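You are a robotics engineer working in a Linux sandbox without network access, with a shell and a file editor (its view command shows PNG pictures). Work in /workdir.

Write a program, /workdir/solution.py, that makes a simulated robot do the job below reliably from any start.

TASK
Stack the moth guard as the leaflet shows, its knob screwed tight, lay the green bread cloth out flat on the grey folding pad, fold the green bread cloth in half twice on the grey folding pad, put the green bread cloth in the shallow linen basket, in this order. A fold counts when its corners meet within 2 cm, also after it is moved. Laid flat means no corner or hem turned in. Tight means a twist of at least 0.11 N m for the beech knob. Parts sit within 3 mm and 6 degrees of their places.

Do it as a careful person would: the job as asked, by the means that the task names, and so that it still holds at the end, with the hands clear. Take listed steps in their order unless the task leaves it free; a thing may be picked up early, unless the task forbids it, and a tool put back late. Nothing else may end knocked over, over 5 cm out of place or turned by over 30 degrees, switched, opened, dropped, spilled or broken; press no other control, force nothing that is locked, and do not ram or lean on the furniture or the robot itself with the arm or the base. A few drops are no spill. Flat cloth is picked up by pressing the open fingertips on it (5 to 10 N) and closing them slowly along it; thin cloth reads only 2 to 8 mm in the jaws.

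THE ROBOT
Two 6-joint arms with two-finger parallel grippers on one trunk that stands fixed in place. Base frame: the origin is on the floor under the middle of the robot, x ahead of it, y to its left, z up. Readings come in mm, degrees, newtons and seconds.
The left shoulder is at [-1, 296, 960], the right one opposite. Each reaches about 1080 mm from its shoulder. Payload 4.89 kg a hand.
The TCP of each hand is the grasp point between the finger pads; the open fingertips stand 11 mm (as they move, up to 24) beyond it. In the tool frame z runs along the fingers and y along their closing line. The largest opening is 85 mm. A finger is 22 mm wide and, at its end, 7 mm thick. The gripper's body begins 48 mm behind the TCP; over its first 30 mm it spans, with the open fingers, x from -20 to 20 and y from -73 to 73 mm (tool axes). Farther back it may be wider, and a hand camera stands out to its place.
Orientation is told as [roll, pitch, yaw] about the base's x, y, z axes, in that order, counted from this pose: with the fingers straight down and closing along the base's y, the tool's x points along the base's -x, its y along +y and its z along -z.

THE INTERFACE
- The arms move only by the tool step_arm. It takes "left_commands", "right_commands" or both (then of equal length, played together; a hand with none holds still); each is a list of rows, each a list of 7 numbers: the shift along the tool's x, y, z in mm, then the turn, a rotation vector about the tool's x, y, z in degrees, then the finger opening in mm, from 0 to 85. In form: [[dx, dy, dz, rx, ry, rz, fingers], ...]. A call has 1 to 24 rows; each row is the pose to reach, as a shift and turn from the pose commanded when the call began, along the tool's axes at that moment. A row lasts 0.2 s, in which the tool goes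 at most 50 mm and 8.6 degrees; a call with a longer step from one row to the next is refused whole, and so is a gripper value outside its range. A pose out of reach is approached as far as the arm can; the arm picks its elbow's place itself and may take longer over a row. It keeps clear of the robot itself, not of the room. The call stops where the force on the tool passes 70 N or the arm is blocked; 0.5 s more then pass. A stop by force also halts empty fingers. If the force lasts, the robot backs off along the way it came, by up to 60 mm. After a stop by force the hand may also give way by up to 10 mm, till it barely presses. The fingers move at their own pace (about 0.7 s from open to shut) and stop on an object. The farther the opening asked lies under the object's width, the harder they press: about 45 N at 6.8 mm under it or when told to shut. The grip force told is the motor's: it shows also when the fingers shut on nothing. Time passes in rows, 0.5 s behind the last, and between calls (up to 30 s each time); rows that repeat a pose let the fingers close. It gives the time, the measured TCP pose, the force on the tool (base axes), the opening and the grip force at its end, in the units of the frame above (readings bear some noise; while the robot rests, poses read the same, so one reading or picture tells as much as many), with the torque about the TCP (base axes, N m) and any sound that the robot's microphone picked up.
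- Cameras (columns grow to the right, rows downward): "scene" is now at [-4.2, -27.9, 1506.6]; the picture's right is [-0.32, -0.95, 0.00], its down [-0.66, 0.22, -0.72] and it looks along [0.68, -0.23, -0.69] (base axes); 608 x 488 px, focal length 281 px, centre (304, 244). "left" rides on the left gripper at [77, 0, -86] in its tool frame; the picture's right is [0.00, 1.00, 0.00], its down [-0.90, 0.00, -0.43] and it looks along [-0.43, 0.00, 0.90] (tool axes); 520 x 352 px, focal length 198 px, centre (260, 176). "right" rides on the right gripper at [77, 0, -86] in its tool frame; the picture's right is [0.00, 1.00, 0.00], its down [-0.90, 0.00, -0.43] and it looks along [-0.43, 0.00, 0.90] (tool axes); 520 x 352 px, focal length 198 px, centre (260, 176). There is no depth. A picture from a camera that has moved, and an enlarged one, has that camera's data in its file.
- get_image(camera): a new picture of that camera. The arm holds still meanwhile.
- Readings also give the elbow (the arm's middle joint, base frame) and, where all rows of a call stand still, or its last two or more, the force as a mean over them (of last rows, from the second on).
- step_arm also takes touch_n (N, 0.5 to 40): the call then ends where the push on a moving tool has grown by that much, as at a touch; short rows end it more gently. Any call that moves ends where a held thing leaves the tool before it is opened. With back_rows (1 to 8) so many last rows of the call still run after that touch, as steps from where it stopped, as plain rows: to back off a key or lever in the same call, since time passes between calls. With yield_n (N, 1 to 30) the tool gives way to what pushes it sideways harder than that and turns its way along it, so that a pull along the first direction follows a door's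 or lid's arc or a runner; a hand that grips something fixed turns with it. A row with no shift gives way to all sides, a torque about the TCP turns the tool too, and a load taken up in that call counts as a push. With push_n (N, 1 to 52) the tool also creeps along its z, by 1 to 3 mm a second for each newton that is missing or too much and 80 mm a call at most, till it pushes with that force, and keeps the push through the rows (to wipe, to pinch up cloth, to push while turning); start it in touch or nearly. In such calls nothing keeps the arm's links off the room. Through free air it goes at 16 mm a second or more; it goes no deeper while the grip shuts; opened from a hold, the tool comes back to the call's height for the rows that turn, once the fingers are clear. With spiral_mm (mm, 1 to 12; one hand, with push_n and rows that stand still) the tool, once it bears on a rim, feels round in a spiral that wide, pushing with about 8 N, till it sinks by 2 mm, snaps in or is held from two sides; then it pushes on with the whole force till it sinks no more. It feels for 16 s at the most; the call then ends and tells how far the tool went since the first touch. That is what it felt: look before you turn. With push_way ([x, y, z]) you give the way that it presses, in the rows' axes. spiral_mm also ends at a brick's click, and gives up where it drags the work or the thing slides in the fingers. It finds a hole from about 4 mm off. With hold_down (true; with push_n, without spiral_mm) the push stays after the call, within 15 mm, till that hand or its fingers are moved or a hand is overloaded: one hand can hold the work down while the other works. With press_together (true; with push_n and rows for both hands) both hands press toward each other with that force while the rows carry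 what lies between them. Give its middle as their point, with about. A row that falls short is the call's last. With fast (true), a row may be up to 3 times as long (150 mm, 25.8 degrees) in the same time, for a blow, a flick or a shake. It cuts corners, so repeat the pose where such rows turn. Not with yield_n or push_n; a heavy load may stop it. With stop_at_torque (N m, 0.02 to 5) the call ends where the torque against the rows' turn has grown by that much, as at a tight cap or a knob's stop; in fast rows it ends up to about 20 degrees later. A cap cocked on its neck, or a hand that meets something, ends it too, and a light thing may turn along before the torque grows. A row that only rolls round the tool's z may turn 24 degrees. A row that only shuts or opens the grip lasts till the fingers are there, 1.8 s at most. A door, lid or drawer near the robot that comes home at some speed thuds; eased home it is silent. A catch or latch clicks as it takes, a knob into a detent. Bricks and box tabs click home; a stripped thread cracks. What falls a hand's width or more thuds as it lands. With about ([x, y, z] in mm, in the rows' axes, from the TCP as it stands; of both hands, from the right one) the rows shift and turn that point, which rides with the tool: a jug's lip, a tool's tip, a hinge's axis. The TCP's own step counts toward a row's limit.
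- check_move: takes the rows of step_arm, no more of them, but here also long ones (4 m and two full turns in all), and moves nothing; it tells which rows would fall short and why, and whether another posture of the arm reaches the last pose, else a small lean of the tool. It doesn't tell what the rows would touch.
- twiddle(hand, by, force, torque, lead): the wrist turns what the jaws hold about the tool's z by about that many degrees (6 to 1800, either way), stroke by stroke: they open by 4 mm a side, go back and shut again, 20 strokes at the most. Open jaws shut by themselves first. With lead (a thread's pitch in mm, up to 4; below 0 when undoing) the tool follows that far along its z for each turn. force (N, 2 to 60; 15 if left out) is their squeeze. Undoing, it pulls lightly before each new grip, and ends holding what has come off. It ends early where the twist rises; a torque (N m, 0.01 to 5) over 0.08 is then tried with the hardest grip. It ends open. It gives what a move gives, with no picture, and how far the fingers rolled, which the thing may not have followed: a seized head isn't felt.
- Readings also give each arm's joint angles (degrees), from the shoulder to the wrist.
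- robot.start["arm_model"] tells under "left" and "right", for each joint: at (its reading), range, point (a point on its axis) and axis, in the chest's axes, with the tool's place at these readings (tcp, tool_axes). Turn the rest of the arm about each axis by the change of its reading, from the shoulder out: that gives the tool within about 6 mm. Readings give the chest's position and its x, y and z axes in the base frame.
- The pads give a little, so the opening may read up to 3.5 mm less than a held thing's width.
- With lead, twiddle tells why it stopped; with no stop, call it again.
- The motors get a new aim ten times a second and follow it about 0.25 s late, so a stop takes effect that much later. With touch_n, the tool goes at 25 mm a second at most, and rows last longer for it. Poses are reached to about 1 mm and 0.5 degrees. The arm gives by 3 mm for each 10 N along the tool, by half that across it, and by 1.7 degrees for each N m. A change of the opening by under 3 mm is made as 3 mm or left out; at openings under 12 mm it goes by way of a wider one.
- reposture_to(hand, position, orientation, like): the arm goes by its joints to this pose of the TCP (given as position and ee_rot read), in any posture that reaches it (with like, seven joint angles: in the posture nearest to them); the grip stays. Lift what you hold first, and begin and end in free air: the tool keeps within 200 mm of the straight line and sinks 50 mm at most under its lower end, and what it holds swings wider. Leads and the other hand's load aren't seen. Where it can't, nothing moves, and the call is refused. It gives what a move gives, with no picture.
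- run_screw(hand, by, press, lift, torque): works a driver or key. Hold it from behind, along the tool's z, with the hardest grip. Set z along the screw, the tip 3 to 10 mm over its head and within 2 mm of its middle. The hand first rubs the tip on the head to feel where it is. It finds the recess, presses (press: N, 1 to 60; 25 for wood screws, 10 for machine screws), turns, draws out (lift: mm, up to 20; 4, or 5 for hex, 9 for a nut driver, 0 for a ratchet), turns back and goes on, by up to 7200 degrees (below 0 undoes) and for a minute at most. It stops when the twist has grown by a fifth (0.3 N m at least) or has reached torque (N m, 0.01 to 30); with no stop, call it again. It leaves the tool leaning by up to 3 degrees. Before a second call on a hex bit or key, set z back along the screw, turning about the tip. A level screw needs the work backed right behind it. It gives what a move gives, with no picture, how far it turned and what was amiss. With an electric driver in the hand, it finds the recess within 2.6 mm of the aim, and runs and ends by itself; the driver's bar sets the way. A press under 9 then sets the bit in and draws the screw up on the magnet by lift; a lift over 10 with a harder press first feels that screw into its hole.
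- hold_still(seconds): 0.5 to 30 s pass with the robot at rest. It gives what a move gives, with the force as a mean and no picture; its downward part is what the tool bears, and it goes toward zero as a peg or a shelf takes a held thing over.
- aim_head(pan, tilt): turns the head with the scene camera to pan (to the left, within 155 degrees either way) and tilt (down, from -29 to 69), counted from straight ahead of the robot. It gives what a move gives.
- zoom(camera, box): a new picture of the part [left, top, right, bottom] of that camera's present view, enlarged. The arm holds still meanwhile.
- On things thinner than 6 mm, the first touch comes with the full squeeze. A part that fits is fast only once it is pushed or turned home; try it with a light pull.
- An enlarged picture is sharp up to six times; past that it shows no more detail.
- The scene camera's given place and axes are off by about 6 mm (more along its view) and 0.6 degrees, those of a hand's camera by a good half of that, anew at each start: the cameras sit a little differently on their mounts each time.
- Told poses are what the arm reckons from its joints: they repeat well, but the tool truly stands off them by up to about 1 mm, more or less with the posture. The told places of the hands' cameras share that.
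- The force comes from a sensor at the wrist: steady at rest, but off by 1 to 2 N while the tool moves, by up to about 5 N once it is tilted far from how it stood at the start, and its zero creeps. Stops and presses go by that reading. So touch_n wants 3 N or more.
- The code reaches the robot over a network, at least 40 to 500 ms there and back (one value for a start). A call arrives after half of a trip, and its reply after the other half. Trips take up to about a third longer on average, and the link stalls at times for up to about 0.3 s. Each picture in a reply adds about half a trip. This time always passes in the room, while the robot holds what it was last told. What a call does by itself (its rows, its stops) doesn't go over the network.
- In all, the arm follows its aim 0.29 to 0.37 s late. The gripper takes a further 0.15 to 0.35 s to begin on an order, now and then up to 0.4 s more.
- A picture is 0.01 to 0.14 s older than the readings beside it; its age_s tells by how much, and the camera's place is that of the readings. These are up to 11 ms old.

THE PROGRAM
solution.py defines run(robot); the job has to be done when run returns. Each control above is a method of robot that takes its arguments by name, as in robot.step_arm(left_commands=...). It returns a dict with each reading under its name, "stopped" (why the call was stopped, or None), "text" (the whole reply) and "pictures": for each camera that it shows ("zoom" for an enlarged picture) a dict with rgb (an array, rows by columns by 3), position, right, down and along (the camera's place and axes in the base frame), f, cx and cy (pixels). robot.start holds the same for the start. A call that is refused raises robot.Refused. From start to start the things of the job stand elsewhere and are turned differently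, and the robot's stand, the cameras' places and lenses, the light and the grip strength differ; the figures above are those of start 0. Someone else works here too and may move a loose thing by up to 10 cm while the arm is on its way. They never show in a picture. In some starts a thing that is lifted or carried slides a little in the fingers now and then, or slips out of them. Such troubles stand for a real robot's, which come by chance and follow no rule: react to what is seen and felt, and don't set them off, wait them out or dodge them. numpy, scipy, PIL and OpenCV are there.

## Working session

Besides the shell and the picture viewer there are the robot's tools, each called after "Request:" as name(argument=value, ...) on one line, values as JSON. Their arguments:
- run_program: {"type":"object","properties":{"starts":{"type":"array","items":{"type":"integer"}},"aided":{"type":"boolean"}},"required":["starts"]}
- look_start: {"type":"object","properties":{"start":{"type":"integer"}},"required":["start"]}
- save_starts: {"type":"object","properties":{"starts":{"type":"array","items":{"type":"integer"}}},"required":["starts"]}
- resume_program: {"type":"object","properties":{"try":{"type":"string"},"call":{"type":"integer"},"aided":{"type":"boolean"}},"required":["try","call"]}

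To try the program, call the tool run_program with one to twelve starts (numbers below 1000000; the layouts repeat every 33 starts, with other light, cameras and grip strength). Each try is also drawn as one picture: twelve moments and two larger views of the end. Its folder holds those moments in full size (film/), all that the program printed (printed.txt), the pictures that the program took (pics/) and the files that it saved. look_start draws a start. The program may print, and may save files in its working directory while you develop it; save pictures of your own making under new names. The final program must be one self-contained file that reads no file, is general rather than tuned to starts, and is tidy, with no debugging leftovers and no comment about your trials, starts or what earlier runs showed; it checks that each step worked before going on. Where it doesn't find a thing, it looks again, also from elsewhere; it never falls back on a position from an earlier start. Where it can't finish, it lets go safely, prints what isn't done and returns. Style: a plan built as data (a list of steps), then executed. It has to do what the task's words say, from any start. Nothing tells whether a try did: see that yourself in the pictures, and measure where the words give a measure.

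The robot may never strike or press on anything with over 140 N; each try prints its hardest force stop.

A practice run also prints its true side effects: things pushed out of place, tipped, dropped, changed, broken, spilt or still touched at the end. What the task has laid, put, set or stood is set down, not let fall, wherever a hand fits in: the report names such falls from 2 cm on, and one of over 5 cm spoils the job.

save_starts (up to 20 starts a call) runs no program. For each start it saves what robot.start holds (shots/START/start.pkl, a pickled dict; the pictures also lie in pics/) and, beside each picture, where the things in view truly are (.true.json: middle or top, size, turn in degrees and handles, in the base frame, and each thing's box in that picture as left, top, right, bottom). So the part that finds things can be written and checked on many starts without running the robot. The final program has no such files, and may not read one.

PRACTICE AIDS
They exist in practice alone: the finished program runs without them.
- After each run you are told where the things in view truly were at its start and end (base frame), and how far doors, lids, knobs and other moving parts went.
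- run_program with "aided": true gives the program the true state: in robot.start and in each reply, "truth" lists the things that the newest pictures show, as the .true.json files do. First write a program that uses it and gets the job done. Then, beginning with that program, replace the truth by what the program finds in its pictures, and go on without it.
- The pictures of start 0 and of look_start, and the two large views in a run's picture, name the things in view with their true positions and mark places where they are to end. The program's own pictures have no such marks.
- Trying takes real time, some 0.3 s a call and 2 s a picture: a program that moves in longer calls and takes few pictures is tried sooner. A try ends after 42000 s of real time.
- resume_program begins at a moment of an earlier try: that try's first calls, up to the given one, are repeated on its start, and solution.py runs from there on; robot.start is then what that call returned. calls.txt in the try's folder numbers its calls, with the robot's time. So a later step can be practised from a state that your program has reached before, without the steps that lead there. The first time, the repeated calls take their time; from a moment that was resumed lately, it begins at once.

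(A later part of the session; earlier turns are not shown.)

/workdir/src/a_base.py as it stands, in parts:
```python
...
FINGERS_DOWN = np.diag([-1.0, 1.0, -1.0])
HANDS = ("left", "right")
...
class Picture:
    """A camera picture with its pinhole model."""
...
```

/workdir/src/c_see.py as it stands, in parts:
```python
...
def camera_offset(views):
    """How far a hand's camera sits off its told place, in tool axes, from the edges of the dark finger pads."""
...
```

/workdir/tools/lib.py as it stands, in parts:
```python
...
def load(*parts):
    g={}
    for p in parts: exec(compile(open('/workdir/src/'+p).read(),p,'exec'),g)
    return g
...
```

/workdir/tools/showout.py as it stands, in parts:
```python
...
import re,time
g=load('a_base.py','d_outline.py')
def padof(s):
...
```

```bash
cd /workdir && cat src/b_room.py src/dev.py exp/g3.py tools/mk.sh
```

```text
# ---------------------------------------------------------------- the table and what stands on it

class Room:
    """The table, pad and basket; what a hand must keep clear of is listed as upright posts (x, y, top, radius)."""

    def __init__(self, body):
        self.body = body
        self.z = np.mean([body.pose(h)[0][2] for h in HANDS]) - 320
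        self.pad = self.basket = None
        self.posts = {}

    def clearance(self, hand, p, axes, opening, ignore=()):
        """The gap in mm between a hand at a pose and the nearest thing."""
        balls = self.body.reach[hand].balls(np.asarray(p, float), axes, opening)
        gap = (balls[:, 2] - balls[:, 3])[balls[:, 3] > 15].min() - self.z
        posts = [post for name, group in self.posts.items() if name not in ignore for post in group]
        if posts:
            posts = np.array(posts, float)
            beside = np.linalg.norm(balls[:, None, :2] - posts[:, :2], axis=-1) - posts[:, 3]
            above = balls[:, 2:3] - posts[:, 2]
            apart = np.where((beside > 0) & (above > 0), np.hypot(beside, above), np.maximum(beside, above))
            gap = min(gap, (apart - balls[:, 3:]).min())
        return float(gap)

    def ease(self, hand, poses, opening, ignore=()):
        """The least of spare reach and clearance over some poses; below zero they will not do."""
        return min(min(self.body.reach[hand].margin(p, axes), self.clearance(hand, p, axes, opening, ignore))
                   for p, axes in poses)

    def twist(self, hand, pose):
        """How far the wrist has to roll to get to a pose."""
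        solve = self.body.reach[hand].solve
        return abs(solve(*pose)[1][6] - solve(*self.body.aim[hand])[1][6])

    def over(self, hand, p, axes, opening=None, height=225):
        """Waypoints up to a height above the table, across and down to a pose."""
        here, facing = self.body.aim[hand]
        stops = []
        for place, turned, wide in ((here, facing, None), (p, axes, opening)):
            if place[2] < self.z + height - 10:
                up = at_height(place, self.z + height)
                lack = min(0, self.body.reach[hand].solve(up, turned)[0] - 4)
                stops.append((up + 1.3 * lack * unit(at_height(up - self.body.reach[hand].base, 0)), turned, wide))
        return self.body.route(hand, stops + [(p, axes, opening)])

    def hop(self, hand, p, axes, opening=None, height=225, **options):
        return self.body.travel({hand: self.over(hand, p, axes, opening, height)}, **options)

    def park(self, *hands):
        """Takes hands out of the way, each in front of its own shoulder."""
        ways = {}
        for hand in hands:
            reach = self.body.reach[hand]
            place = at_height(reach.base + [380, -60 * reach.side, 0], self.z + 330)
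            if norm(self.body.aim[hand][0] - place) > 40:
                ways[hand] = self.over(hand, place, tool_axes(0), 85)
        if ways:
            self.body.travel(ways)

    def view(self, hand, point, distance, radius=None, leans=(-6, 4, -16, 14, -26, 24, -38, 36), yaws=range(-180, 180, 30)):
        """A picture of a point from as nearly above as the hand gets."""
        poses = []
        for lean in leans:
            for yaw in yaws:
                axes = tool_axes(yaw, lean)
                camera = self.body.camera(hand, (np.zeros(3), axes))[0]
                pose = point - distance * (axes @ unit([-0.115, 0, 1])) - camera, axes
                cost = abs(lean + 6) + 0.08 * self.twist(hand, pose) - 10 * min(0, self.ease(hand, [pose], 85) - 8)
                poses.append((cost, pose))
        self.hop(hand, *min(poses, key=lambda option: option[0])[1], 85)
        return self.body.look(hand, point, radius) if radius else self.body.look(hand)

    def green_heaps(self, picture, near, half):
        """The middles of green patches on the table, the largest first."""
        plan = Plan(picture, at_height(near, self.z + 30), half, 4.0)
        green = tint(plan.rgb, "green")
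        mask = plan.seen & (green - ndimage.median_filter(green[::8, ::8], 15).repeat(8, 0).repeat(8, 1)
                            [:len(green), :len(green)] > 0.14)
        labels, count = ndimage.label(opened(closed(mask, 3), 4))
        patches = sorted((plan.xy[labels == k + 1] for k in range(count)), key=len, reverse=True)
        return [patch for patch in patches if len(patch) > 250]

    def survey(self):
        """Finds the table's height, the pad under the cloth and the basket."""
        body = self.body
        self.park(*HANDS)
        heaps = self.green_heaps(body.look("scene"), np.array([520.0, 0, 0]), 680)
        ahead = [np.array([760.0, y, self.z]) for y in (-300, -80, -520)]
        for near in [at_height(heap.mean(0), self.z) for heap in heaps[:2]] + ahead:
            views = [body.first["right"]]
            for shift in (0, -240):
                picture = self.view("right", near + [0, shift, 0], 470, leans=(0, 10, 20, 30), yaws=(0,))
                views.append((picture, body.pose("right"), body.width("right")))
            pictures = [view[0] for view in views[1:]]
            if not body.camera_offset["right"].any():
                body.camera_offset["right"] = camera_offset(views)
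                for picture, (_, axes), _ in views[1:]:
                    picture.position += axes @ body.camera_offset["right"]
            z = table_height(pictures, near, self.z + np.arange(-130, 130, 4.0))
            pad = Square(pictures[0], at_height(near, z), 190, (400, 480), "slate")
            heaps = self.green_heaps(pictures[0], pad.centre, 300)
            if pad.score > 0.3 and heaps:
                break
        else:
            raise Miss("the pad with the cloth is not in sight")
        self.pad, self.z = pad, z
        self.posts["cloth"] = [(*xy, z + 85, 16) for xy in heaps[0][::24]]
        self.posts["leaflet"] = [(*pad.at(pad.half + back, y)[:2], z + top, 30)
                                 for y in range(-190, 191, 38) for back, top in ((10, 110), (50, 280))]
        self.find_basket(pictures[1])
        self.touch_pad()

    def find_basket(self, picture=None):
        """Looks for the basket beside the pad."""
        near = self.basket.centre if self.basket else self.pad.at(0, -self.pad.half - 160, BASKET_HEIGHT)
        for shift in ((0, 0), (-80, 60), (80, -60), (-60, -120)):
            picture = picture or self.view("right", near + [*shift, 0], 400)
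            basket = Square(picture, near, 190, (220, 315), "brown")
            if basket.score > 0.38:
                self.basket = basket
                edge = np.linspace(-1, 1, 17) * basket.half
                self.posts["basket"] = [(*basket.at(*xy)[:2], self.z + BASKET_HEIGHT + 5, 9) for along in edge
                                        for side in edge[[0, -1]] for xy in ((along, side), (side, along))]
                return
            picture = None
        raise Miss("the basket is not in sight")

    def touch_pad(self):
        """Sets the table's height by a touch on a bare spot of the pad."""
        axes = tool_axes(0)
        spots = [self.pad.at(x, y, finger_length(0)) for x in (-185, -120, -50) for y in range(-180, 181, 60)]
        spot = max(spots, key=lambda p: self.ease("right", [(p, axes)], 0))
        self.hop("right", spot + 24 * UP, axes, 0)
        if not self.body.go("right", spot - 24 * UP, touch_n=3, pace=2)["stopped"]:
            raise Miss("the pad is not where it was seen")
        self.z = self.pad.centre[2] = self.body.pose("right")[0][2] - finger_length(0)
        self.basket.centre[2] = self.z + BASKET_HEIGHT
        self.park("right")

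# ---- dev helpers
import time as _time, json as _json
_T0=_time.time()
def _fmt(x):
    if isinstance(x,(np.ndarray,list,tuple)):
        try: return str(np.round(np.array(x,float),1).tolist()).replace(' ','').replace('.0,',',').replace('.0]',']')
        except Exception: return str(x)
    if isinstance(x,(float,np.floating)): return f"{x:.2f}"
    return str(x)
def say(*a):
    with open('log.txt','a') as f: f.write(f"[{_time.time()-_T0:4.0f}|{_N[0]}|{_N[1]:.0f}s] "+' '.join(_fmt(x) for x in a)+'\n')
_N=[0,0.0]
_call=Body.call
def _logged(self,name,**kw):
    r=_call(self,name,**kw)
    _N[0]+=1; _N[1]=self.state.get('time_s',0)
    rec={'n':_N[0],'name':name,'opt':{k:v for k,v in kw.items() if 'commands' not in k}}
    rec.update({k:v for k,v in r.items() if k not in('pictures','text')})
    with open('calls.jsonl','a') as f: f.write(_json.dumps(rec,default=lambda o:np.asarray(o).tolist())+'\n')
    for t in {t['name'] for t in r.get('truth') or []}: _SEEN[t]=[x for x in r['truth'] if x['name']==t]
    for k,p in r['pictures'].items():
        nm=f"p{_N[0]:03d}_{kw.get('camera',k)[0]}{'z' if k=='zoom' else ''}"
        cv2.imwrite(nm+'.png',np.ascontiguousarray(p['rgb'][...,::-1]))
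        meta={a:b for a,b in p.items() if a!='rgb'}; meta['truth']=r.get('truth'); meta['offset']=self.camera_offset.get(kw.get('camera')); meta['hand']=kw.get('camera'); meta['state']={a:b for a,b in self.state.items() if a.startswith(('left_','right_'))}
        _json.dump(meta,open(nm+'.json','w'),default=lambda o:np.asarray(o).tolist())
    if r['stopped'] and 'asked' not in r['stopped']: say('STOP',name,r['stopped'][:150])
    for k,v in r.items():
        if 'out of reach' in k or 'itself' in k: say('SHORT',k[:30],str(v)[:110])
    return r
Body.call=_logged
_SEEN={}
def truth(b,name):
    t=[t for t in b.state.get('truth',[]) if t['name']==name]
    if t: _SEEN[name]=t
    return t or _SEEN.get(name,[])
def brief(b,h,tag=''):
    s=b.state
    say(tag,h[0],'p',s[h+'_position'],'F',s[h+'_wrist_force'],'w',s[h+'_grip_width'],'gf',s[h+'_grip_force'],[l[:70] for l in s['text'].split('\n') if not l.startswith(('left_','right_','chest','head','time_s','left joints','right joints','taken','stopped in','stops so'))])
def cloth(b,tag=''):
    for t in truth(b,'green bread cloth'):
        c=np.array(t['own_corners'])
        say(tag,'open',t['lies_open'],'top',t['top_z'],c,'sides',[int(norm(c[i]-c[(i+1)%4])) for i in range(4)])
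        return c
def zoom_at(b,cam,ref,p,half):
    c=ref.pixel(p); h=ref.f*half/((np.array(p)-ref.position)@ref.axes[2]); asp=ref.size[0]/ref.size[1]
    box=[c[0]-h*asp,c[1]-h,c[0]+h*asp,c[1]+h]
    box=[float(np.clip(v,0,ref.size[i%2])) for i,v in enumerate(box)]
    return Picture(b.call('zoom',camera=cam,box=box)['pictures']['zoom'])
def true_pad(b):
    f=truth(b,'moth guard foot')[0]; z0=f['foot_top_z'][0]-8.5
    p=truth(b,'grey folding pad')
    if p: return np.array(p[0]['top']),p[0]['yaw']+90
    t=truth(b,'moth guard board')[0]; yaw=t['yaw']+90
    return at_height(np.array(t['centre'])+heading(yaw)*45-heading(yaw+90)*346,z0),yaw
def _wrapm(cls,name,after):
    f=getattr(cls,name)
    def g(self,*a,**k):
        r=f(self,*a,**k); after(self,r,*a); return r
    setattr(cls,name,g)
def _near(b,name,p):
    t=truth(b,name)
    return min(t,key=lambda t:norm((np.array(t.get('centre',t.get('top')))-p)[:2])) if t else None
def _cl(self,r,kind,c):
    t=_near(self.body,kind.name,c)
    if t: say('look',kind.name[-4:],None if r[0] is None else (r[0]-t['centre'])[:2],'tilt',t['tilt'],r[1])
def _rod(self,r,*a):
    t=truth(self.body,'moth guard foot')[0]; say('rod',(self.rod-t['centre'])[:2],'tip',self.tip-t['foot_top_z'][1],'tilt',t['tilt'],_PL[-1])
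def _scan(self,r,*a):
    t=truth(self.body,'moth guard foot')[0]; say('scan',a,(self.rod-t['centre'])[:2],' '.join(f"{p.kind.name[-4]}{p.score:.2f}" for p in self.loose))
_PL=[0]; _ur=upright_rod
def upright_rod(*a):
    r=_ur(*a); _PL.append(float(r[1])); return r
_wrapm(Guard,'close_look',_cl); _wrapm(Guard,'sight_rod',_rod); _wrapm(Guard,'scan',_scan)
_wrapm(Guard,'grasp',lambda s,r,k,*a:say('grasp',r[2]-s.room.z,s.body.width('left')-2*k.radius*s.scale))
def run(robot):
    b=Body(robot); room=Room(b); order=[RING,CAPSULE]*3+[RING]; G=Guard(room,order)
    for n in('grey folding pad','basket','moth guard foot'): truth(b,n)
    try:
        room.survey()
        for n,q in(('grey folding pad',room.pad),('basket',room.basket)):
            t=_near(b,n,q.centre)
            say(n,q.score,*([q.centre-t['top'],wrap(q.yaw-t['yaw'],90),2*q.half-t['size'][0]] if t else []))
        for k in order:
            G.thread(k); say('top',G.top-G.base)
        G.screw_knob()
        b.look('left'); say('knob on',truth(b,'beech knob')[0]['foot_top_z'][0]-truth(b,'moth guard foot')[0]['foot_top_z'][1],np.array(truth(b,'beech knob')[0]['centre'])-truth(b,'moth guard foot')[0]['centre'])
        zoom_at(b,'scene',Picture(robot.start['pictures']['scene']),at_height(G.rod,G.top-50),170)
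    except Miss as e:
        say('MISS',e)
#!/bin/bash
# usage: mk.sh file...   (concatenates into solution.py)
cd /workdir; cat "$@" > solution.py; python3 -m py_compile solution.py
```

```bash
cd /workdir && cat src/e_guard.py
```

```text
# ---------------------------------------------------------------- the moth guard

Kind = namedtuple("Kind", "name colour radius height")
FOOT = Kind("foot", "dark", 32.4, 14.7)
RING = Kind("cedar ring", "red", 24.1, 13.1)
CAPSULE = Kind("lavender capsule", "purple", 20.1, 21.0)
KNOB = Kind("beech knob", None, 14.2, 23.5)
Part = namedtuple("Part", "kind centre score")


class Guard:
    """Builds the moth guard with the left hand. The kinds give proportions; the scale is measured."""

    LEAN = 50
    BOARD = 9.0

    def __init__(self, room, order):
        self.room, self.body = room, room.body
        self.length = FOOT.height + sum(kind.height for kind in order) + 0.4 * KNOB.height
        self.scale = None
        self.rod = self.base = self.top = None
        self.stacked, self.loose, self.spots = [], [], []

    @property
    def tip(self):
        return self.base + self.scale * self.length

    def circles(self, picture, kind, near, within, cell, slack=0.08):
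        scales = (0.88, 1.24) if self.scale is None else (self.scale * (1 - slack), self.scale * (1 + slack))
        return round_things(picture, near, within, cell, [kind.radius * s for s in scales], kind.colour)

    def scan(self, shift=(0, 0)):
        """Looks over the table beside the pad for the rod and the loose parts."""
        room, body = self.room, self.body
        middle = room.pad.at(shift[0] - 40, room.pad.half + 125 + shift[1], self.BOARD + 11)
        picture = room.view("left", middle, 420, 235)
        if self.scale is None:
            body.camera_offset["left"] = np.zeros(3)
            views = [body.first["left"], (body.look("left"), body.pose("left"), body.width("left"))]
            body.camera_offset["left"] = camera_offset(views)
            picture = body.look("left", middle, 235)
            sizes = [radius / kind.radius for kind in (RING, CAPSULE)
                     for score, _, radius in self.circles(picture, kind, middle, 240, 1.0) if score > 0.55]
            if not sizes:
                raise Miss("the parts of the moth guard are not in sight")
            self.scale = float(np.median(sizes))
            self.base = room.z + self.BOARD
            self.top = self.base + self.scale * FOOT.height
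        if shift == (0, 0) or self.rod is None:
            self.find_stack(picture, middle)
        self.loose = []
        for kind in (RING, CAPSULE, KNOB):
            for score, centre, _ in self.circles(picture, kind, middle, 290, 1.4):
                taken = any(norm(centre - other.centre) < self.scale * other.kind.radius + 12 for other in self.loose)
                behind = room.pad.local(centre)[0] > room.pad.half - 15 and room.pad.local(centre)[1] < room.pad.half
                if score > (0.36 if kind is KNOB else 0.45) and not (taken or behind or self.on_stack(picture, centre)):
                    self.loose.append(Part(kind, centre, score))
        self.list_posts()

    def find_stack(self, picture, middle):
        """The rod stands where the foot and the topmost part are seen one above the other."""
        seen = self.circles(picture, FOOT, at_height(middle, self.base + 11), 250, 1.4)
        if self.stacked:
            seen += self.circles(picture, self.stacked[-1], at_height(middle, self.top - 3), 250, 1.4, 0.04)
            seen += [(0.3, self.rod, 0)]
        totals = [sum(score for score, other, _ in seen if norm((other - centre)[:2]) < 9) for _, centre, _ in seen]
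        if max(totals, default=0) < 0.5:
            raise Miss("the foot of the moth guard is not in sight")
        self.rod = at_height(seen[np.argmax(totals)][1], 0)

    def on_stack(self, picture, centre):
        sight = (centre - picture.position) / (centre - picture.position)[2]
        return any(norm((centre + (z - centre[2]) * sight - self.rod)[:2]) < 31 * self.scale
                   for z in np.linspace(self.base, self.top, 12))

    def list_posts(self, without=None):
        self.room.posts["guard"] = [(*self.rod[:2], self.base + FOOT.height * self.scale, FOOT.radius * self.scale),
                                    (*self.rod[:2], self.top, RING.radius * self.scale), (*self.rod[:2], self.tip, 5)]
        self.room.posts["parts"] = [
            (*part.centre[:2], self.room.z + self.BOARD + part.kind.height * self.scale, part.kind.radius * self.scale)
            for part in self.loose if part.score > 0.45 and (without is None or norm((part.centre - without)[:2]) > 20)]

    def search(self, kind):
        """Yields places where a loose part of a kind seems to lie, looking farther round as needed."""
        for shift in ((0, 0), (-40, -300), (60, 40), (-60, 200), (-40, -480)):
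            self.scan(shift)
            found = [part for part in self.loose if part.kind is kind]
            if kind is not KNOB:
                middle = np.mean([part.centre for part in self.loose if part.score > 0.45] + [self.rod], 0)
                found.sort(key=lambda part: norm((part.centre - middle)[:2]) if not self.stacked else part.centre[0])
                found.sort(key=lambda part: part.score < 0.58)
            yield from (part.centre for part in found[:3])

    def grip_pose(self, kind, bottom, yaw, lean, rise):
        """The pose at which the lowest corners of the pads are beside a part's axis, so far above its bottom."""
        axes = tool_axes(yaw, lean)
        corner = np.array([11 * np.sign(lean), 0, finger_length(2 * kind.radius * self.scale)])
        inset = 11 * np.clip(1 - abs(lean) / 45, 0, 1) * np.sign(lean) * heading(yaw)
        return bottom + rise * UP - axes @ corner - inset, axes

    def easiest(self, kind, bottoms, options, ignore=()):
        """Of some (yaw, lean), the one that reaches a part at all the given places best."""
        def merit(option):
            poses = [self.grip_pose(kind, bottom, *option, 2) for bottom in bottoms]
            above = [(at_height(p, self.room.z + 225), axes) for p, axes in poses]
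            ease = self.room.ease("left", poses + above, 2 * kind.radius * self.scale + 14, ignore)
            return min(ease, 7) - self.room.twist("left", poses[0]) / 120 - abs(option[1]) / 40 + random.random()
        return max(options, key=merit)

    def close_look(self, kind, centre):
        """The middle of a part's underside, and the way uphill if it lies across the board's edge."""
        height, radius = kind.height * self.scale, kind.radius * self.scale
        near = at_height(centre, self.room.z + self.BOARD + (0.6 * height if kind is KNOB else height - 2))
        picture = self.body.look("left", near, radius + 26)
        found = self.circles(picture, kind, near, 20, 0.5, 0.11)
        if not found or found[0][0] < (0.3 if kind is KNOB else 0.45):
            return None, None
        plan = Plan(picture, at_height(found[0][1], self.room.z + self.BOARD), radius + 20)
        offsets = plan.xy - found[0][1][:2]
        apart = np.linalg.norm(offsets, axis=-1)
        band = plan.seen & (apart > radius + 8) & (apart < radius + 20)
        for other in self.room.posts["parts"] + self.room.posts["guard"][:1]:
            band &= np.linalg.norm(plan.xy - other[:2], axis=-1) > other[3] + 12
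        yellow = blurred(tint(plan.rgb, "yellow"), 1.5)
        pale, deep = np.percentile(yellow[band], (15, 90))
        board = band & (yellow > (pale + deep) / 2)
        tilted = deep - pale > 0.13 and board.sum() < 0.58 * band.sum()
        return at_height(found[0][1], plan.z), bearing(offsets[board].mean(0)) if tilted else None

    def grasp(self, kind, bottom, yaw, lean, rise, feel=True):
        """Lowers the open fingers round a part, feeling for what it lies on, and shuts them; gives that height."""
        body, width = self.body, 2 * kind.radius * self.scale
        p, axes = self.grip_pose(kind, bottom, yaw, lean, 0)
        body.go("left", p + (kind.height * self.scale + 12) * UP, axes, width + 14)
        if feel:
            body.travel({"left": [(p + 5 * UP, None, None)] + [(p - z * UP, None, None) for z in range(-3, 18, 2)]},
                        touch_n=3)
            spread = (finger_length(width) - finger_length(width + 14)) * math.cos(math.radians(lean))
            felt = body.pose("left")[0][2] - p[2] + spread
            if felt > 4.5:
                raise Miss(f"a finger came down on something beside the {kind.name}")
            p, bottom = p + felt * UP, bottom + felt * UP
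        if body.go("left", p + rise * UP, axes, touch_n=None if feel else 4)["stopped"]:
            raise Miss(f"a finger came down on the {kind.name}")
        body.go("left", opening=0)
        if not 0.72 * width < body.width("left") < width + 5:
            raise Miss(f"the {kind.name} is not in the jaws")
        return bottom

    def shift(self, kind, bottom, yaws):
        """Puts a part down on a level, free spot that the hand reaches with its fingers straight down."""
        room, body = self.room, self.body
        spots = self.spots + [room.pad.at(x, y) for x in (-175, -120, -60, 0) for y in (175, 120, 60, 0)]
        spot = max(spots, key=lambda s: min(25, room.ease(
            "left", [(s + z * UP, tool_axes(yaw)) for yaw in (-30, 60) for z in (24, 225)], 85)) - norm(s - bottom) / 100)
        yaw, lean = self.easiest(kind, [bottom, spot], [(y, a) for y in yaws for a in (0, 15, -15, 28, -30, -45)])
        rise = 0.3 * kind.height * self.scale - 2
        p, axes = self.grip_pose(kind, bottom, yaw, lean, rise)
        room.hop("left", p + 50 * UP, axes)
        self.grasp(kind, bottom, yaw, lean, rise, feel=False)
        p = self.grip_pose(kind, spot, yaw, lean, rise)[0]
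        room.hop("left", p + 22 * UP, axes)
        body.go("left", p - 8 * UP, touch_n=3, pace=2)
        body.go("left", opening=body.width("left") + 16)
        return spot

    def fetch(self, kind):
        """Yields the places of loose parts of a kind once they lie level, with the hand above them."""
        leaning = [(yaw, -self.LEAN) for yaw in range(50, 250, 5)]
        for centre in self.search(kind):
            self.list_posts(without=centre)
            bottom = at_height(centre, self.room.z + self.BOARD)
            for moved in (False, True):
                yaw, lean = self.easiest(kind, [bottom], leaning)
                self.room.hop("left", *self.grip_pose(kind, bottom, yaw, lean, 60), 85)
                bottom, uphill = self.close_look(kind, bottom)
                if bottom is None:
                    break
                if uphill is None or moved:
                    return bottom, yaw, lean
                bottom = self.shift(kind, bottom, [uphill + turned for turned in (-12, 0, 12, 168, 180, 192)])
            if kind is not KNOB:
                break
        raise Miss(f"no loose {kind.name} is where it was looked for")

    def sight_rod(self, poses):
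        """Measures the rod's place from some poses of the hand."""
        pictures = []
        for p, axes in poses:
            self.room.hop("left", p, axes, height=0 if pictures else 225)
            pictures.append(self.body.look("left", at_height(self.rod, self.tip - 10), 32))
        heights = max(self.top + 2, self.tip - 45), max(self.top + 7, self.tip - 5)
        rod, plainness = upright_rod(pictures, self.rod, heights, 3.0 * self.scale)
        if plainness < 0.12:
            raise Miss("the rod is not where it was")
        self.rod = rod

    def thread(self, kind):
        """Takes a ring or capsule and carries it down the rod to its seat."""
        room, body = self.room, self.body
        bottom, yaw, lean = self.fetch(kind)
        rise = 0.5 * kind.height * self.scale - 5
        bottom = self.grasp(kind, bottom, yaw, lean, rise)
        self.spots.append(bottom)
        if not self.stacked:
            self.scale = (body.width("left") + 1.6) / (2 * kind.radius)
        height = kind.height * self.scale
        yaw, _ = self.easiest(kind, [at_height(self.rod, self.top)], [(y, lean) for y in range(50, 250, 5)], ["guard"])
        p, axes = self.grip_pose(kind, at_height(self.rod, self.tip + 14), yaw, lean, rise)
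        self.sight_rod([(p + 50 * heading(yaw) + side * heading(yaw + 90), axes) for side in (38, -38)])
        for _ in range(3):
            p = self.grip_pose(kind, at_height(self.rod, self.tip), yaw, lean, rise)[0]
            face = at_height(self.rod, self.tip + height - 1.5) + body.pose("left")[0] - p
            found = self.circles(body.look("left", face, 36), kind, face, 14, 0.4)
            if not found or found[0][0] < 0.3:
                raise Miss(f"the {kind.name} has turned in the jaws")
            p = p + face - found[0][1]
            body.travel({"left": [(p + 14 * UP, axes, None), (p + 7 * UP, None, None)]})
            depth = self.tip - self.top
            downs = [*np.arange(-5, 8, 2.0), *np.linspace(9, depth - 6, 5), *np.arange(depth - 4, depth + 13, 2.0)]
            body.travel({"left": [(p - down * UP, None, None) for down in downs]}, touch_n=4)
            if p[2] - body.pose("left")[0][2] > 10:
                break
            body.go("left", p + 14 * UP)
            self.sight_rod([(p + 14 * UP + 50 * heading(yaw) + side * heading(yaw + 90), axes) for side in (30, -45)])
        else:
            raise Miss(f"the {kind.name} does not go onto the rod")
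        if p[2] - body.pose("left")[0][2] < depth - 5:
            body.go("left", p - (depth + 10) * UP, touch_n=12, yield_n=2, pace=6)
        seat = self.tip - p[2] + body.pose("left")[0][2]
        if seat > self.top + 6:
            raise Miss(f"the {kind.name} sticks on the rod")
        body.go("left", opening=2 * RING.radius * self.scale + 16)
        self.stacked.append(kind)
        self.top = seat + height
        self.list_posts()
        body.go("left", body.aim["left"][0] + 22 * UP + 25 * heading(yaw))

    def hold_foot(self):
        """The right hand takes hold of the foot, so that it does not turn along with the knob."""
        room, body = self.room, self.body

        def pose(yaw, back=0):
            p, axes = self.grip_pose(FOOT, at_height(self.rod, self.base) - 6 * heading(yaw), yaw, 49, 2.5)
            return p + back * (UP - heading(yaw)), axes
        yaw = max(range(-30, 91, 5), key=lambda y: min(
            15, room.ease("right", [pose(y), pose(y, 50)], 85, ["guard"])) - abs(y - 45) / 20)
        room.hop("right", *pose(yaw, 55), 85)
        if body.go("right", pose(yaw)[0], touch_n=4, pace=10)["stopped"]:
            if norm(body.pose("right")[0] - pose(yaw)[0]) > 6:
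                raise Miss("the right hand met something on its way to the foot")
            body.go("right", pose(yaw)[0] + 3 * UP)
        body.go("right", opening=0)
        if abs(body.width("right") - 2 * FOOT.radius * self.scale) > 9:
            raise Miss("the foot is not in the right hand's jaws")

    def roll(self, degrees, sink=0.0, step=22, **options):
        """Turns the left hand about its upright axis."""
        p, axes = self.body.aim["left"]
        shares = np.linspace(0, 1, math.ceil(abs(degrees) / step) + 1)[1:]
        return self.body.play({"left": [(p + t * sink * axes[:, 2], axes @ turn(UP, -t * degrees),
                                         self.body.opening["left"]) for t in shares]}, **options)

    def screw_knob(self):
        """Sets the knob on the rod and screws it tight."""
        room, body = self.room, self.body
        bottom = self.fetch(KNOB)[0]
        rise, width = 0.25 * KNOB.height * self.scale, 2 * KNOB.radius * self.scale
        yaw = bearing(self.rod - body.reach["left"].base) + 75
        if room.ease("left", [(bottom + z * UP, tool_axes(y)) for y in (yaw, yaw + 90) for z in (24, 225)], 50) < 8:
            bottom = self.shift(KNOB, bottom, range(-180, 180, 15))
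        room.hop("left", *self.grip_pose(KNOB, bottom, yaw + 90, 0, 50))
        bottom = self.grasp(KNOB, bottom, yaw + 90, 0, rise)
        body.go("left", opening=width + 18)
        self.roll(-90)
        body.go("left", opening=0)
        if abs(body.width("left") - width) > 3:
            raise Miss("the knob is not upright in the jaws")
        p, axes = self.grip_pose(KNOB, at_height(self.rod, self.top + 40), yaw, 0, rise)
        self.sight_rod([(p, tool_axes(yaw + turned)) for turned in (0, 80)])
        self.hold_foot()
        self.sight_rod([(p, tool_axes(yaw + turned)) for turned in (0, 80)])
        p = at_height(self.rod, p[2])
        body.go("left", p - 24 * UP)
        body.go("left", p - 42 * UP, touch_n=3, pace=1)
```

```bash
cd /workdir && cat tools/lib.py tools/calls.py tools/mont.py && cat runs/014_start35/log.txt && ls runs/014_start35 | head -40 && python3 - <<'E'
import json,glob
for s in (35,133):
    for f in sorted(glob.glob(f'runs/014_start{s}/p*.json'))[:8]:
        print(f, json.load(open(f))['offset'])
E
```

```text
import json,glob,os,sys,pickle
import numpy as np, cv2
def load(*parts):
    g={}
    for p in parts: exec(compile(open('/workdir/src/'+p).read(),p,'exec'),g)
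    return g
def pic(g,f):
    m=json.load(open(f[:-4]+'.json')); m['rgb']=cv2.imread(f)[...,::-1]
    p=g['Picture'](m); p.meta=m
    if m.get('offset') is not None:
        st=m['state']; h=m['hand']; ax=g['Rotation'].from_euler('xyz',st[h+'_ee_rot'],degrees=True).as_matrix()@g['FINGERS_DOWN']
        p.position=p.position+ax@m['offset']; p.hide_hand(np.array(st[h+'_position']),ax,st[h+'_grip_width'])
    return p
def tile(ims,cols,out='/workdir/view/a.png',scale=1):
    ims=[i if i.ndim==3 else np.dstack([i]*3) for i in ims]
    h=max(i.shape[0] for i in ims); w=max(i.shape[1] for i in ims)
    ims=[np.pad(i,((0,h-i.shape[0]),(0,w-i.shape[1]),(0,0))) for i in ims]
    while len(ims)%cols: ims.append(ims[0]*0)
    im=np.vstack([np.hstack(ims[i:i+cols]) for i in range(0,len(ims),cols)]).astype(np.uint8)
    if scale!=1: im=cv2.resize(im,None,fx=scale,fy=scale,interpolation=cv2.INTER_AREA)
    cv2.imwrite(out,im[...,::-1])
def label(im,t,y=14):
    cv2.putText(im,t,(3,y),0,0.45,(0,0,0),3); cv2.putText(im,t,(3,y),0,0.45,(255,255,0),1); return im
def things(s):
    T={}
    for c in ['scene','left','right']:
        for x in json.load(open(f'/workdir/shots/{s%33}/pics/000_{c}.true.json'))['things']:
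            T[(x['name'],tuple(x.get('centre',x.get('top'))))]=x
    o={}
    for k,x in T.items(): o.setdefault(k[0],[]).append(x)
    return o
import sys,json
d=sys.argv[1]; lo=int(sys.argv[2]) if len(sys.argv)>2 else 0; hi=int(sys.argv[3]) if len(sys.argv)>3 else 9999
for l in open(d+'/calls.jsonl'):
    r=json.loads(l)
    if not lo<=r['n']<=hi: continue
    ex={k[:110]:str(v)[:160] for k,v in r.items() if not k.startswith(('left_','right_','chest','head','time_s','left joints','right joints','taken','truth','opt','name','stopped')) and k!='n' and 'times;' not in k}
    if len(sys.argv)<=2 and not ex: continue
    print(r['n'],r['name'],r.get('time_s'),r['opt'] if r['name']!='zoom' else '',ex or '',r.get('stopped') or '',*[f"{h[0]}:{r[h+'_position']} {r[h+'_ee_rot']} F{r[h+'_wrist_force']} w{r[h+'_grip_width']} g{r[h+'_grip_force']}".replace(', ',',') for h in('left','right') if h+'_position' in r and len(sys.argv)>2 and (len(sys.argv)<5 or sys.argv[4]==h[0])])
import sys,glob,cv2,numpy as np,os
# mont.py cols width files...
cols=int(sys.argv[1]); w=int(sys.argv[2]); fs=sys.argv[3:]
ims=[]
h=int(w*0.8)
for f in fs:
    im=cv2.imread(f); s=min(w/im.shape[1],h/im.shape[0]); im=cv2.resize(im,None,fx=s,fy=s,interpolation=cv2.INTER_AREA)
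    o=np.zeros((h,w,3),np.uint8); o[:im.shape[0],:im.shape[1]]=im[:h,:w]
    t=os.path.basename(f)[:-4]
    cv2.putText(o,t,(3,14),0,0.45,(0,0,0),3); cv2.putText(o,t,(3,14),0,0.45,(0,255,255),1)
    ims.append(o)
while len(ims)%cols: ims.append(ims[0]*0)
cv2.imwrite('/workdir/view/a.png',np.vstack([np.hstack(ims[i:i+cols]) for i in range(0,len(ims),cols)]))
[  24|9|23s] grey folding pad 0.50 [-5.8,3.9,0.1] 1.00 -14.00
[  24|9|23s] basket 0.51 [0.4,15.7,41.1] 0.00 -4.00
[  32|13|28s] scan [[0,0]] [7.1,9.6] r0.80 r0.79 r0.74 r0.74 s0.80 s0.79 s0.70 k0.59 k0.55 k0.47 k0.46 k0.41 k0.37
[  36|15|33s] look ring [-6.3,4.1] tilt 0 None
[  58|19|41s] grasp 9.04 -3.47
[  66|23|45s] rod [-6.9,5.8] tip -0.53 tilt 0 0.20
[  67|24|45s] MISS the cedar ring has turned in the jaws
calls.jsonl
calls.txt
film
film.png
log.txt
p002_s.json
p002_s.png
p004_r.json
p004_r.png
p006_r.json
p006_r.png
p011_lz.json
p011_lz.png
p012_l.json
p012_l.png
p013_lz.json
p013_lz.png
p015_lz.json
p015_lz.png
p021_lz.json
p021_lz.png
p023_lz.json
p023_lz.png
p024_lz.json
p024_lz.png
pics
printed.txt
solution.py
runs/014_start35/p002_s.json None
runs/014_start35/p004_r.json [0.0, 0.0, 0.0]
runs/014_start35/p006_r.json [0.0, 0.0, 0.0]
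runs/014_start35/p011_lz.json [0.0, 0.0, 0.0]
runs/014_start35/p012_l.json [0.0, 0.0, 0.0]
runs/014_start35/p013_lz.json [14.399999999999999, -6.3, -16.3]
runs/014_start35/p015_lz.json [14.399999999999999, -6.3, -16.3]
runs/014_start35/p021_lz.json [14.399999999999999, -6.3, -16.3]
runs/014_start133/p002_s.json None
runs/014_start133/p004_r.json [0.0, 0.0, 0.0]
runs/014_start133/p006_r.json [0.0, 0.0, 0.0]
runs/014_start133/p011_lz.json [0.0, 0.0, 0.0]
runs/014_start133/p012_l.json [0.0, 0.0, 0.0]
runs/014_start133/p013_lz.json [0.6000000000000001, 0.5, -2.5]
runs/014_start133/p015_lz.json [0.6000000000000001, 0.5, -2.5]
runs/014_start133/p021_lz.json [0.6000000000000001, 0.5, -2.5]
```

```bash
cd /workdir && cat src/d_outline.py; cat runs/014_start133/log.txt | tail -22; tail -12 runs/014_start133/calls.txt | cut -c1-200
```

```text
# ---------------------------------------------------------------- seeing the cloth

class Corner:
    """A true corner of the cloth with the hems that leave it, anticlockwise (+1) and clockwise (-1)."""

    def __init__(self, tip, hems):
        self.tip, self.hems = tip, hems
        self.way = {s: unit(h[min(len(h) - 1, 22)] - tip) for s, h in hems.items()}
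        self.inward = unit(self.way[1] + self.way[-1])
        self.length = {s: 2.0 * (len(h) - 1) for s, h in hems.items()}


class Outline:
    """The cloth from above: its rim every 2 mm, which parts of that are hem, and its true corners."""

    def __init__(self, picture, centre):
        plan = self.plan = Plan(picture, centre, 340)
        light, over_red, over_blue = log_colours(plan.rgb)
        green = over_red + 0.45 * over_blue
        middle = plan.seen & (np.abs(plan.xy - centre[:2]).max(-1) < 215)
        plain = np.percentile(green[middle], 20)
        tinted = green[middle & (green > plain + 0.14)]
        full = np.median(tinted) if tinted.size > 500 else plain + 0.3
        self.green = (green - plain) / (full - plain)
        self.light = light
        dyed = opened((self.green > 0.45) & plan.seen, 1)
        dyed = ndimage.binary_propagation(opened(self.green > 0.7, 4) & plan.seen, mask=closed(dyed, 9)) & dyed
        self.mask = ndimage.binary_fill_holes(largest(closed(dyed, 13)))
        self.area = float(self.mask.sum())
        self.corners = []
        if self.area < 3000:
            return
        self.whole = not (ndimage.binary_dilation(self.mask, iterations=3) & ~plan.seen).any()
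        self.middle = plan.xy[self.mask].mean(0)
        self.stripes = self.mask & opened(self.green < 0.4, 2)
        self.rim = self._trace()
        self.hem = self._hem_contrast()
        self.corners = self._find_corners()

    def _trace(self):
        found, _ = cv2.findContours(self.mask.astype(np.uint8), cv2.RETR_EXTERNAL, cv2.CHAIN_APPROX_NONE)
        rim = found[0][:, 0].astype(float)
        if cv2.contourArea(found[0], True) < 0:
            rim = rim[::-1]
        rim = ndimage.gaussian_filter1d(rim, 1.5, axis=0, mode="wrap")
        loop = np.vstack([rim, rim[:1]])
        run = np.r_[0, np.cumsum(np.linalg.norm(np.diff(loop, axis=0), axis=1))]
        marks = np.linspace(0, run[-1], int(run[-1] / 2), endpoint=False)
        return np.stack([np.interp(marks, run, loop[:, k]) for k in (0, 1)], -1) + self.plan.origin

    def _hem_contrast(self):
        """How plainly the stitched line of a hem runs beside each point of the rim."""
        smooth = ndimage.gaussian_filter1d(self.rim, 2.0, axis=0, mode="wrap")
        ahead = np.roll(smooth, -2, 0) - np.roll(smooth, 2, 0)
        inward = left_of(ahead) / np.maximum(np.linalg.norm(ahead, axis=1, keepdims=True), 1e-6)
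        depths = np.arange(2.0, 18.1, 0.5)
        strip = sample(self.light, smooth[:, None] + inward[:, None] * depths[:, None] - self.plan.origin)
        line = np.minimum(strip[:, :-14], strip[:, 14:]) - strip[:, 7:-7]
        line = ndimage.median_filter(ndimage.maximum_filter1d(line, 3, axis=1), (9, 1), mode="wrap")
        return line.max(1)

    def _find_corners(self):
        rim, count = self.rim, len(self.rim)
        ahead, behind = np.roll(rim, -12, 0) - np.roll(rim, -2, 0), np.roll(rim, 2, 0) - np.roll(rim, 12, 0)
        bend = np.degrees(np.arctan2((left_of(behind) * ahead).sum(1), (behind * ahead).sum(1)))
        jut = np.linalg.norm(rim - (np.roll(rim, 6, 0) + np.roll(rim, -6, 0)) / 2, axis=1) * np.sign(bend)
        peaks = np.flatnonzero((jut == ndimage.maximum_filter1d(jut, 15, mode="wrap")) & (bend > 58) & (bend < 122))
        kinks = (np.abs(bend) > 33) & (np.abs(jut) == ndimage.maximum_filter1d(np.abs(jut), 9, mode="wrap"))
        hemmed = self.hem > 0.035
        lost = ~ndimage.minimum_filter1d(ndimage.maximum_filter1d(hemmed, 13, mode="wrap"), 13, mode="wrap")
        corners = []
        for peak in peaks:
            hems = {}
            for sense in (1, -1):
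                order = (peak + sense * np.arange(min(count - 1, 190))) % count
                stops = np.flatnonzero((kinks | lost)[order[8:]])
                end = 8 + stops[0] if len(stops) else len(order) - 1
                near = np.flatnonzero(kinks[order[end:end + 8]])
                end += near[0] if len(near) else 0
                if end >= 16 and hemmed[order[7:16]].mean() > 0.6:
                    hems[sense] = rim[order[:end + 1]]
            if len(hems) == 2:
                corner = Corner(rim[peak], hems)
                spot = np.linalg.norm(self.plan.xy - corner.tip - 52 * corner.inward, axis=-1) < 36
                if self.stripes[spot].mean() > 0.06:
                    corners.append(corner)
        return corners
[ 316|106|201s] top 100.89
[ 319|108|203s] scan [[0,0]] [0.4,1.6] r0.71 s0.77 k0.66 k0.60 k0.39 k0.38 k0.38
[ 322|110|207s] look sule [-0.8,-0.5] tilt 0 176.65
[ 337|115|219s] grasp 9.00 -2.03
[ 359|120|233s] look sule [-0.9,-0.2] tilt 0 None
[ 375|124|241s] grasp 9.03 -0.93
[ 382|127|245s] SHORT left hand out of reach, approa row 2 (row 2: joint 3 at its end (1 is at the shoulder); short by 19.0 mm and 0.0 degrees)
[ 383|128|245s] rod [-0.6,-0.8] tip -1.43 tilt 0 0.40
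[ 398|133|254s] top 122.52
[ 401|135|257s] scan [[0,0]] [0.4,-0] r0.71 k0.68 k0.61 k0.40 k0.38 k0.37 k0.36
[ 404|137|260s] look ring [-0.4,-1] tilt 0 None
[ 424|141|268s] grasp 9.08 -0.80
[ 431|145|272s] rod [-0.6,-1] tip -1.43 tilt 0 0.43
[ 452|150|281s] top 136.09
[ 454|152|283s] scan [[0,0]] [0.3,3] k0.67 k0.63 k0.39 k0.38 k0.37 k0.36
[ 459|154|288s] look knob None tilt 0 None
[ 467|156|293s] look knob [-0.6,-1.2] tilt 0 None
[ 498|160|302s] grasp 9.00 -0.10
[ 541|168|322s] grasp 9.67 -0.50
[ 568|175|333s] rod [-0.5,0.6] tip -1.43 tilt 0 0.35
[ 622|182|348s] rod [-0.5,-0] tip -1.43 tilt 0 0.52
[ 643|185|351s] knob on -1.00 [0,0,84]
175 333.0 s zoom
176 337.1 s step_arm
177 341.0 s step_arm
178 343.0 s step_arm
179 345.4 s step_arm
180 345.5 s zoom
181 347.5 s step_arm
182 347.6 s zoom
183 348.7 s step_arm
184 351.1 s step_arm
185 351.2 s get_image
186 351.4 s zoom
```

```bash
cd /workdir && python3 tools/mont.py 2 520 shots/35/pics/000_left.png runs/014_start35/p012_l.png runs/014_start35/p004_r.png runs/014_start35/p006_r.png
```

```text
[ WARN:0@0.008] global loadsave.cpp:275 findDecoder imread_('shots/35/pics/000_left.png'): can't open/read file: check file path/integrity
Traceback (most recent call last):
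  File "/workdir/tools/mont.py", line 7, in <module>
    im=cv2.imread(f); s=min(w/im.shape[1],h/im.shape[0]); im=cv2.resize(im,None,fx=s,fy=s,interpolation=cv2.INTER_AREA)
                              ^^^^^^^^
AttributeError: 'NoneType' object has no attribute 'shape'
```

View /workdir/view/a.png

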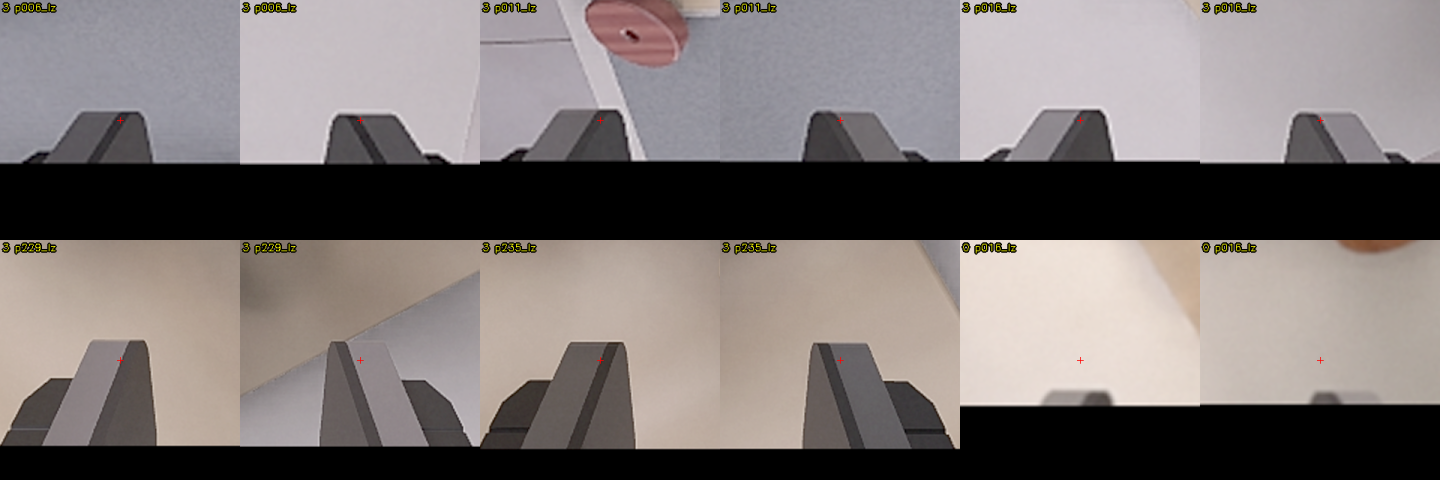

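```bash
cd /workdir && ls runs/014_start35/pics | head -5; python3 tools/mont.py 2 520 runs/014_start35/pics/000_left.png runs/014_start35/p012_l.png runs/014_start35/p004_r.png runs/014_start35/p006_r.png
```

```text
000_left.json
000_left.png
000_right.json
000_right.png
000_scene.json
```

View /workdir/view/a.png

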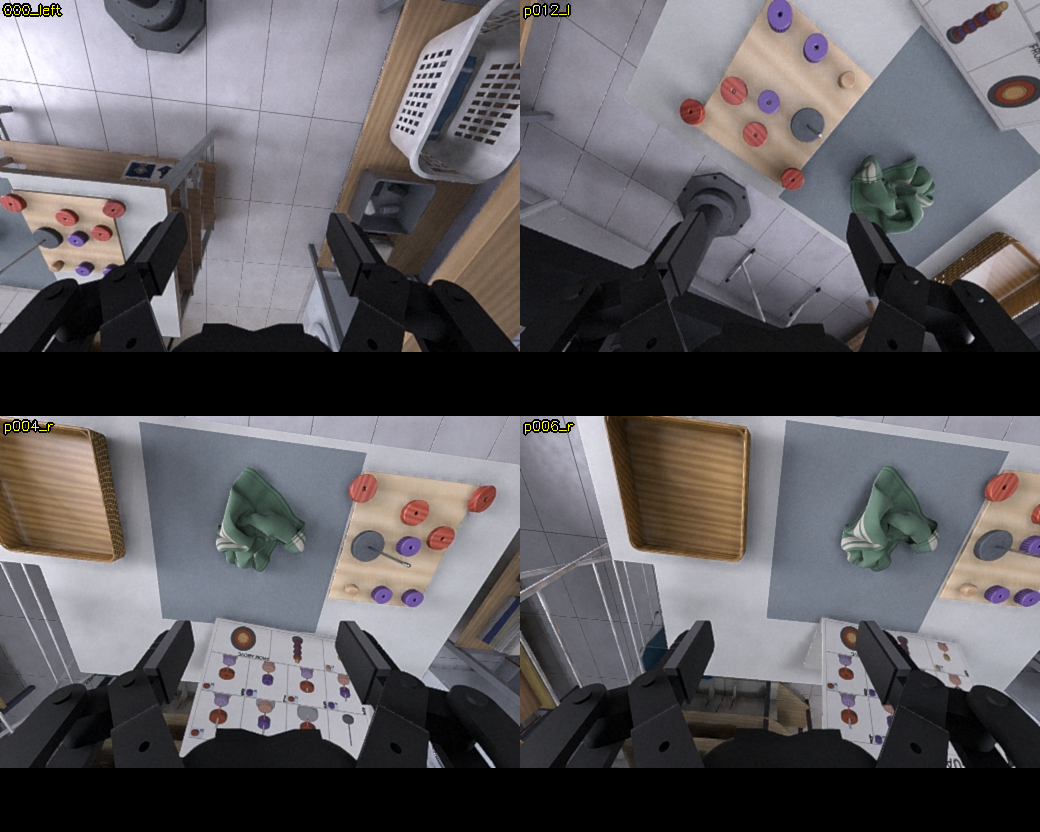

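```bash
cd /workdir && cat > /tmp/t.py <<'E'
import sys; sys.path.insert(0,'tools')
from lib import *
g=load('a_base.py','c_see.py'); globals().update(g)
def view(f,st=None,h=None):
    m=json.load(open(f[:-4]+'.json')); m['rgb']=cv2.imread(f)[...,::-1]
    p=Picture(m); st=st or m['state']; h=h or m['hand']
    ax=Rotation.from_euler('xyz',st[h+'_ee_rot'],degrees=True).as_matrix()@FINGERS_DOWN
    return p,(np.array(st[h+'_position']),ax),st[h+'_grip_width']
v=view('runs/014_start35/p012_l.png'); print(camera_offset([v]), v[0].f, (v[0].position-v[1][0])@v[1][1])
res=[]
for s in list(range(34))+[44,57,66,77,90,110,1001]:
    st=pickle.load(open(f'shots/{s}/start.pkl','rb'))
    o=[]
    for h in HANDS:
        ax=Rotation.from_euler('xyz',st[h+'_ee_rot'],degrees=True).as_matrix()@FINGERS_DOWN
        p=Picture(st['pictures'][h])
        o.append(np.round(camera_offset([(p,(np.array(st[h+'_position']),ax),st[h+'_grip_width'])]),1))
    res.append(f"{s}:{o[0].tolist()}{o[1].tolist()}".replace(' ',''))
print(' '.join(res))
E
python3 /tmp/t.py
```

```text
[ 1.8 -0.3 -1.5] 197.8 [ 77.68595936   0.50103114 -86.09233814]
0:[0.2,-1.7,3.9][-0.4,3.9,1.1] 1:[1.0,-1.5,4.5][3.6,-1.9,-6.1] 2:[-1.4,-0.3,3.3][-2.4,-0.7,2.1] 3:[-3.2,0.3,-0.1][0.2,-2.1,-0.7] 4:[-3.6,0.3,6.5][2.0,0.1,-0.1] 5:[-0.2,0.9,6.9][0.6,-1.1,0.9] 6:[-2.6,-2.9,5.1][4.0,-0.5,-0.1] 7:[1.2,-1.7,3.3][-3.8,0.3,5.3] 8:[4.2,0.9,4.3][0.8,2.7,3.7] 9:[-2.2,-2.9,-0.5][-2.4,2.1,-2.5] 10:[0.4,-3.3,-0.9][-0.4,-3.9,1.3] 11:[2.2,-0.5,3.9][-1.8,0.5,8.7] 12:[0.0,-1.9,0.5][9.4,-4.7,-5.1] 13:[-4.6,-0.9,3.5][3.0,1.3,-7.5] 14:[1.0,1.5,2.7][-2.0,0.7,0.1] 15:[5.0,-2.9,-4.1][-1.8,-0.1,5.7] 16:[-2.8,4.7,-0.3][-1.8,0.3,5.9] 17:[0.6,-0.7,0.1][4.8,1.9,-4.1] 18:[0.6,-0.1,-5.3][4.8,2.1,-5.3] 19:[-4.2,-5.1,8.5][2.0,-3.5,-8.5] 20:[-0.2,-0.9,-0.9][7.0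,-1.1,-12.1] 21:[0.2,3.5,4.1][2.4,1.9,1.7] 22:[0.2,0.1,1.7][3.2,4.3,-5.9] 23:[-1.4,-0.3,3.3][-0.8,-0.1,0.1] 24:[4.4,-0.9,-8.1][0.2,-4.9,6.9] 25:[2.6,-0.9,1.9][-1.4,4.1,-1.7] 26:[-4.6,-0.7,4.9][0.2,2.3,-2.3] 27:[2.0,-0.7,-3.9][0.6,0.9,-1.3] 28:[-2.8,-2.5,2.1][-1.8,-0.5,-1.1] 29:[2.8,-0.7,-4.3][-3.0,3.3,5.1] 30:[-0.8,1.5,-3.7][4.0,-1.9,-7.7] 31:[-0.4,1.5,-5.3][1.6,-1.3,-4.5] 32:[-4.6,-7.5,4.9][3.6,-1.3,-2.9] 33:[0.2,-0.5,-1.5][1.8,-1.9,-2.1] 44:[-0.6,-0.9,-2.9][4.2,-2.1,-8.1] 57:[-2.0,-4.3,0.5][-2.6,-1.3,-1.3] 66:[-2.4,-2.5,4.1][2.6,-0.1,-0.9] 77:[2.6,1.1,-0.1][-4.6,-2.3,8.7] 90:[1.8,-1.1,2.1][4.4,0.1,-1.9] 110:[-2.0,4.1,6.1][5.4,-4.1,-4.7] 1001:[-1.4,-0.3,0.5][1.2,-7.9,3.1]
```

Request:
save_starts(starts=[35])

```text
shots/35: start.pkl, pics/000_scene.true.json, pics/000_right.true.json, pics/000_left.true.json
```

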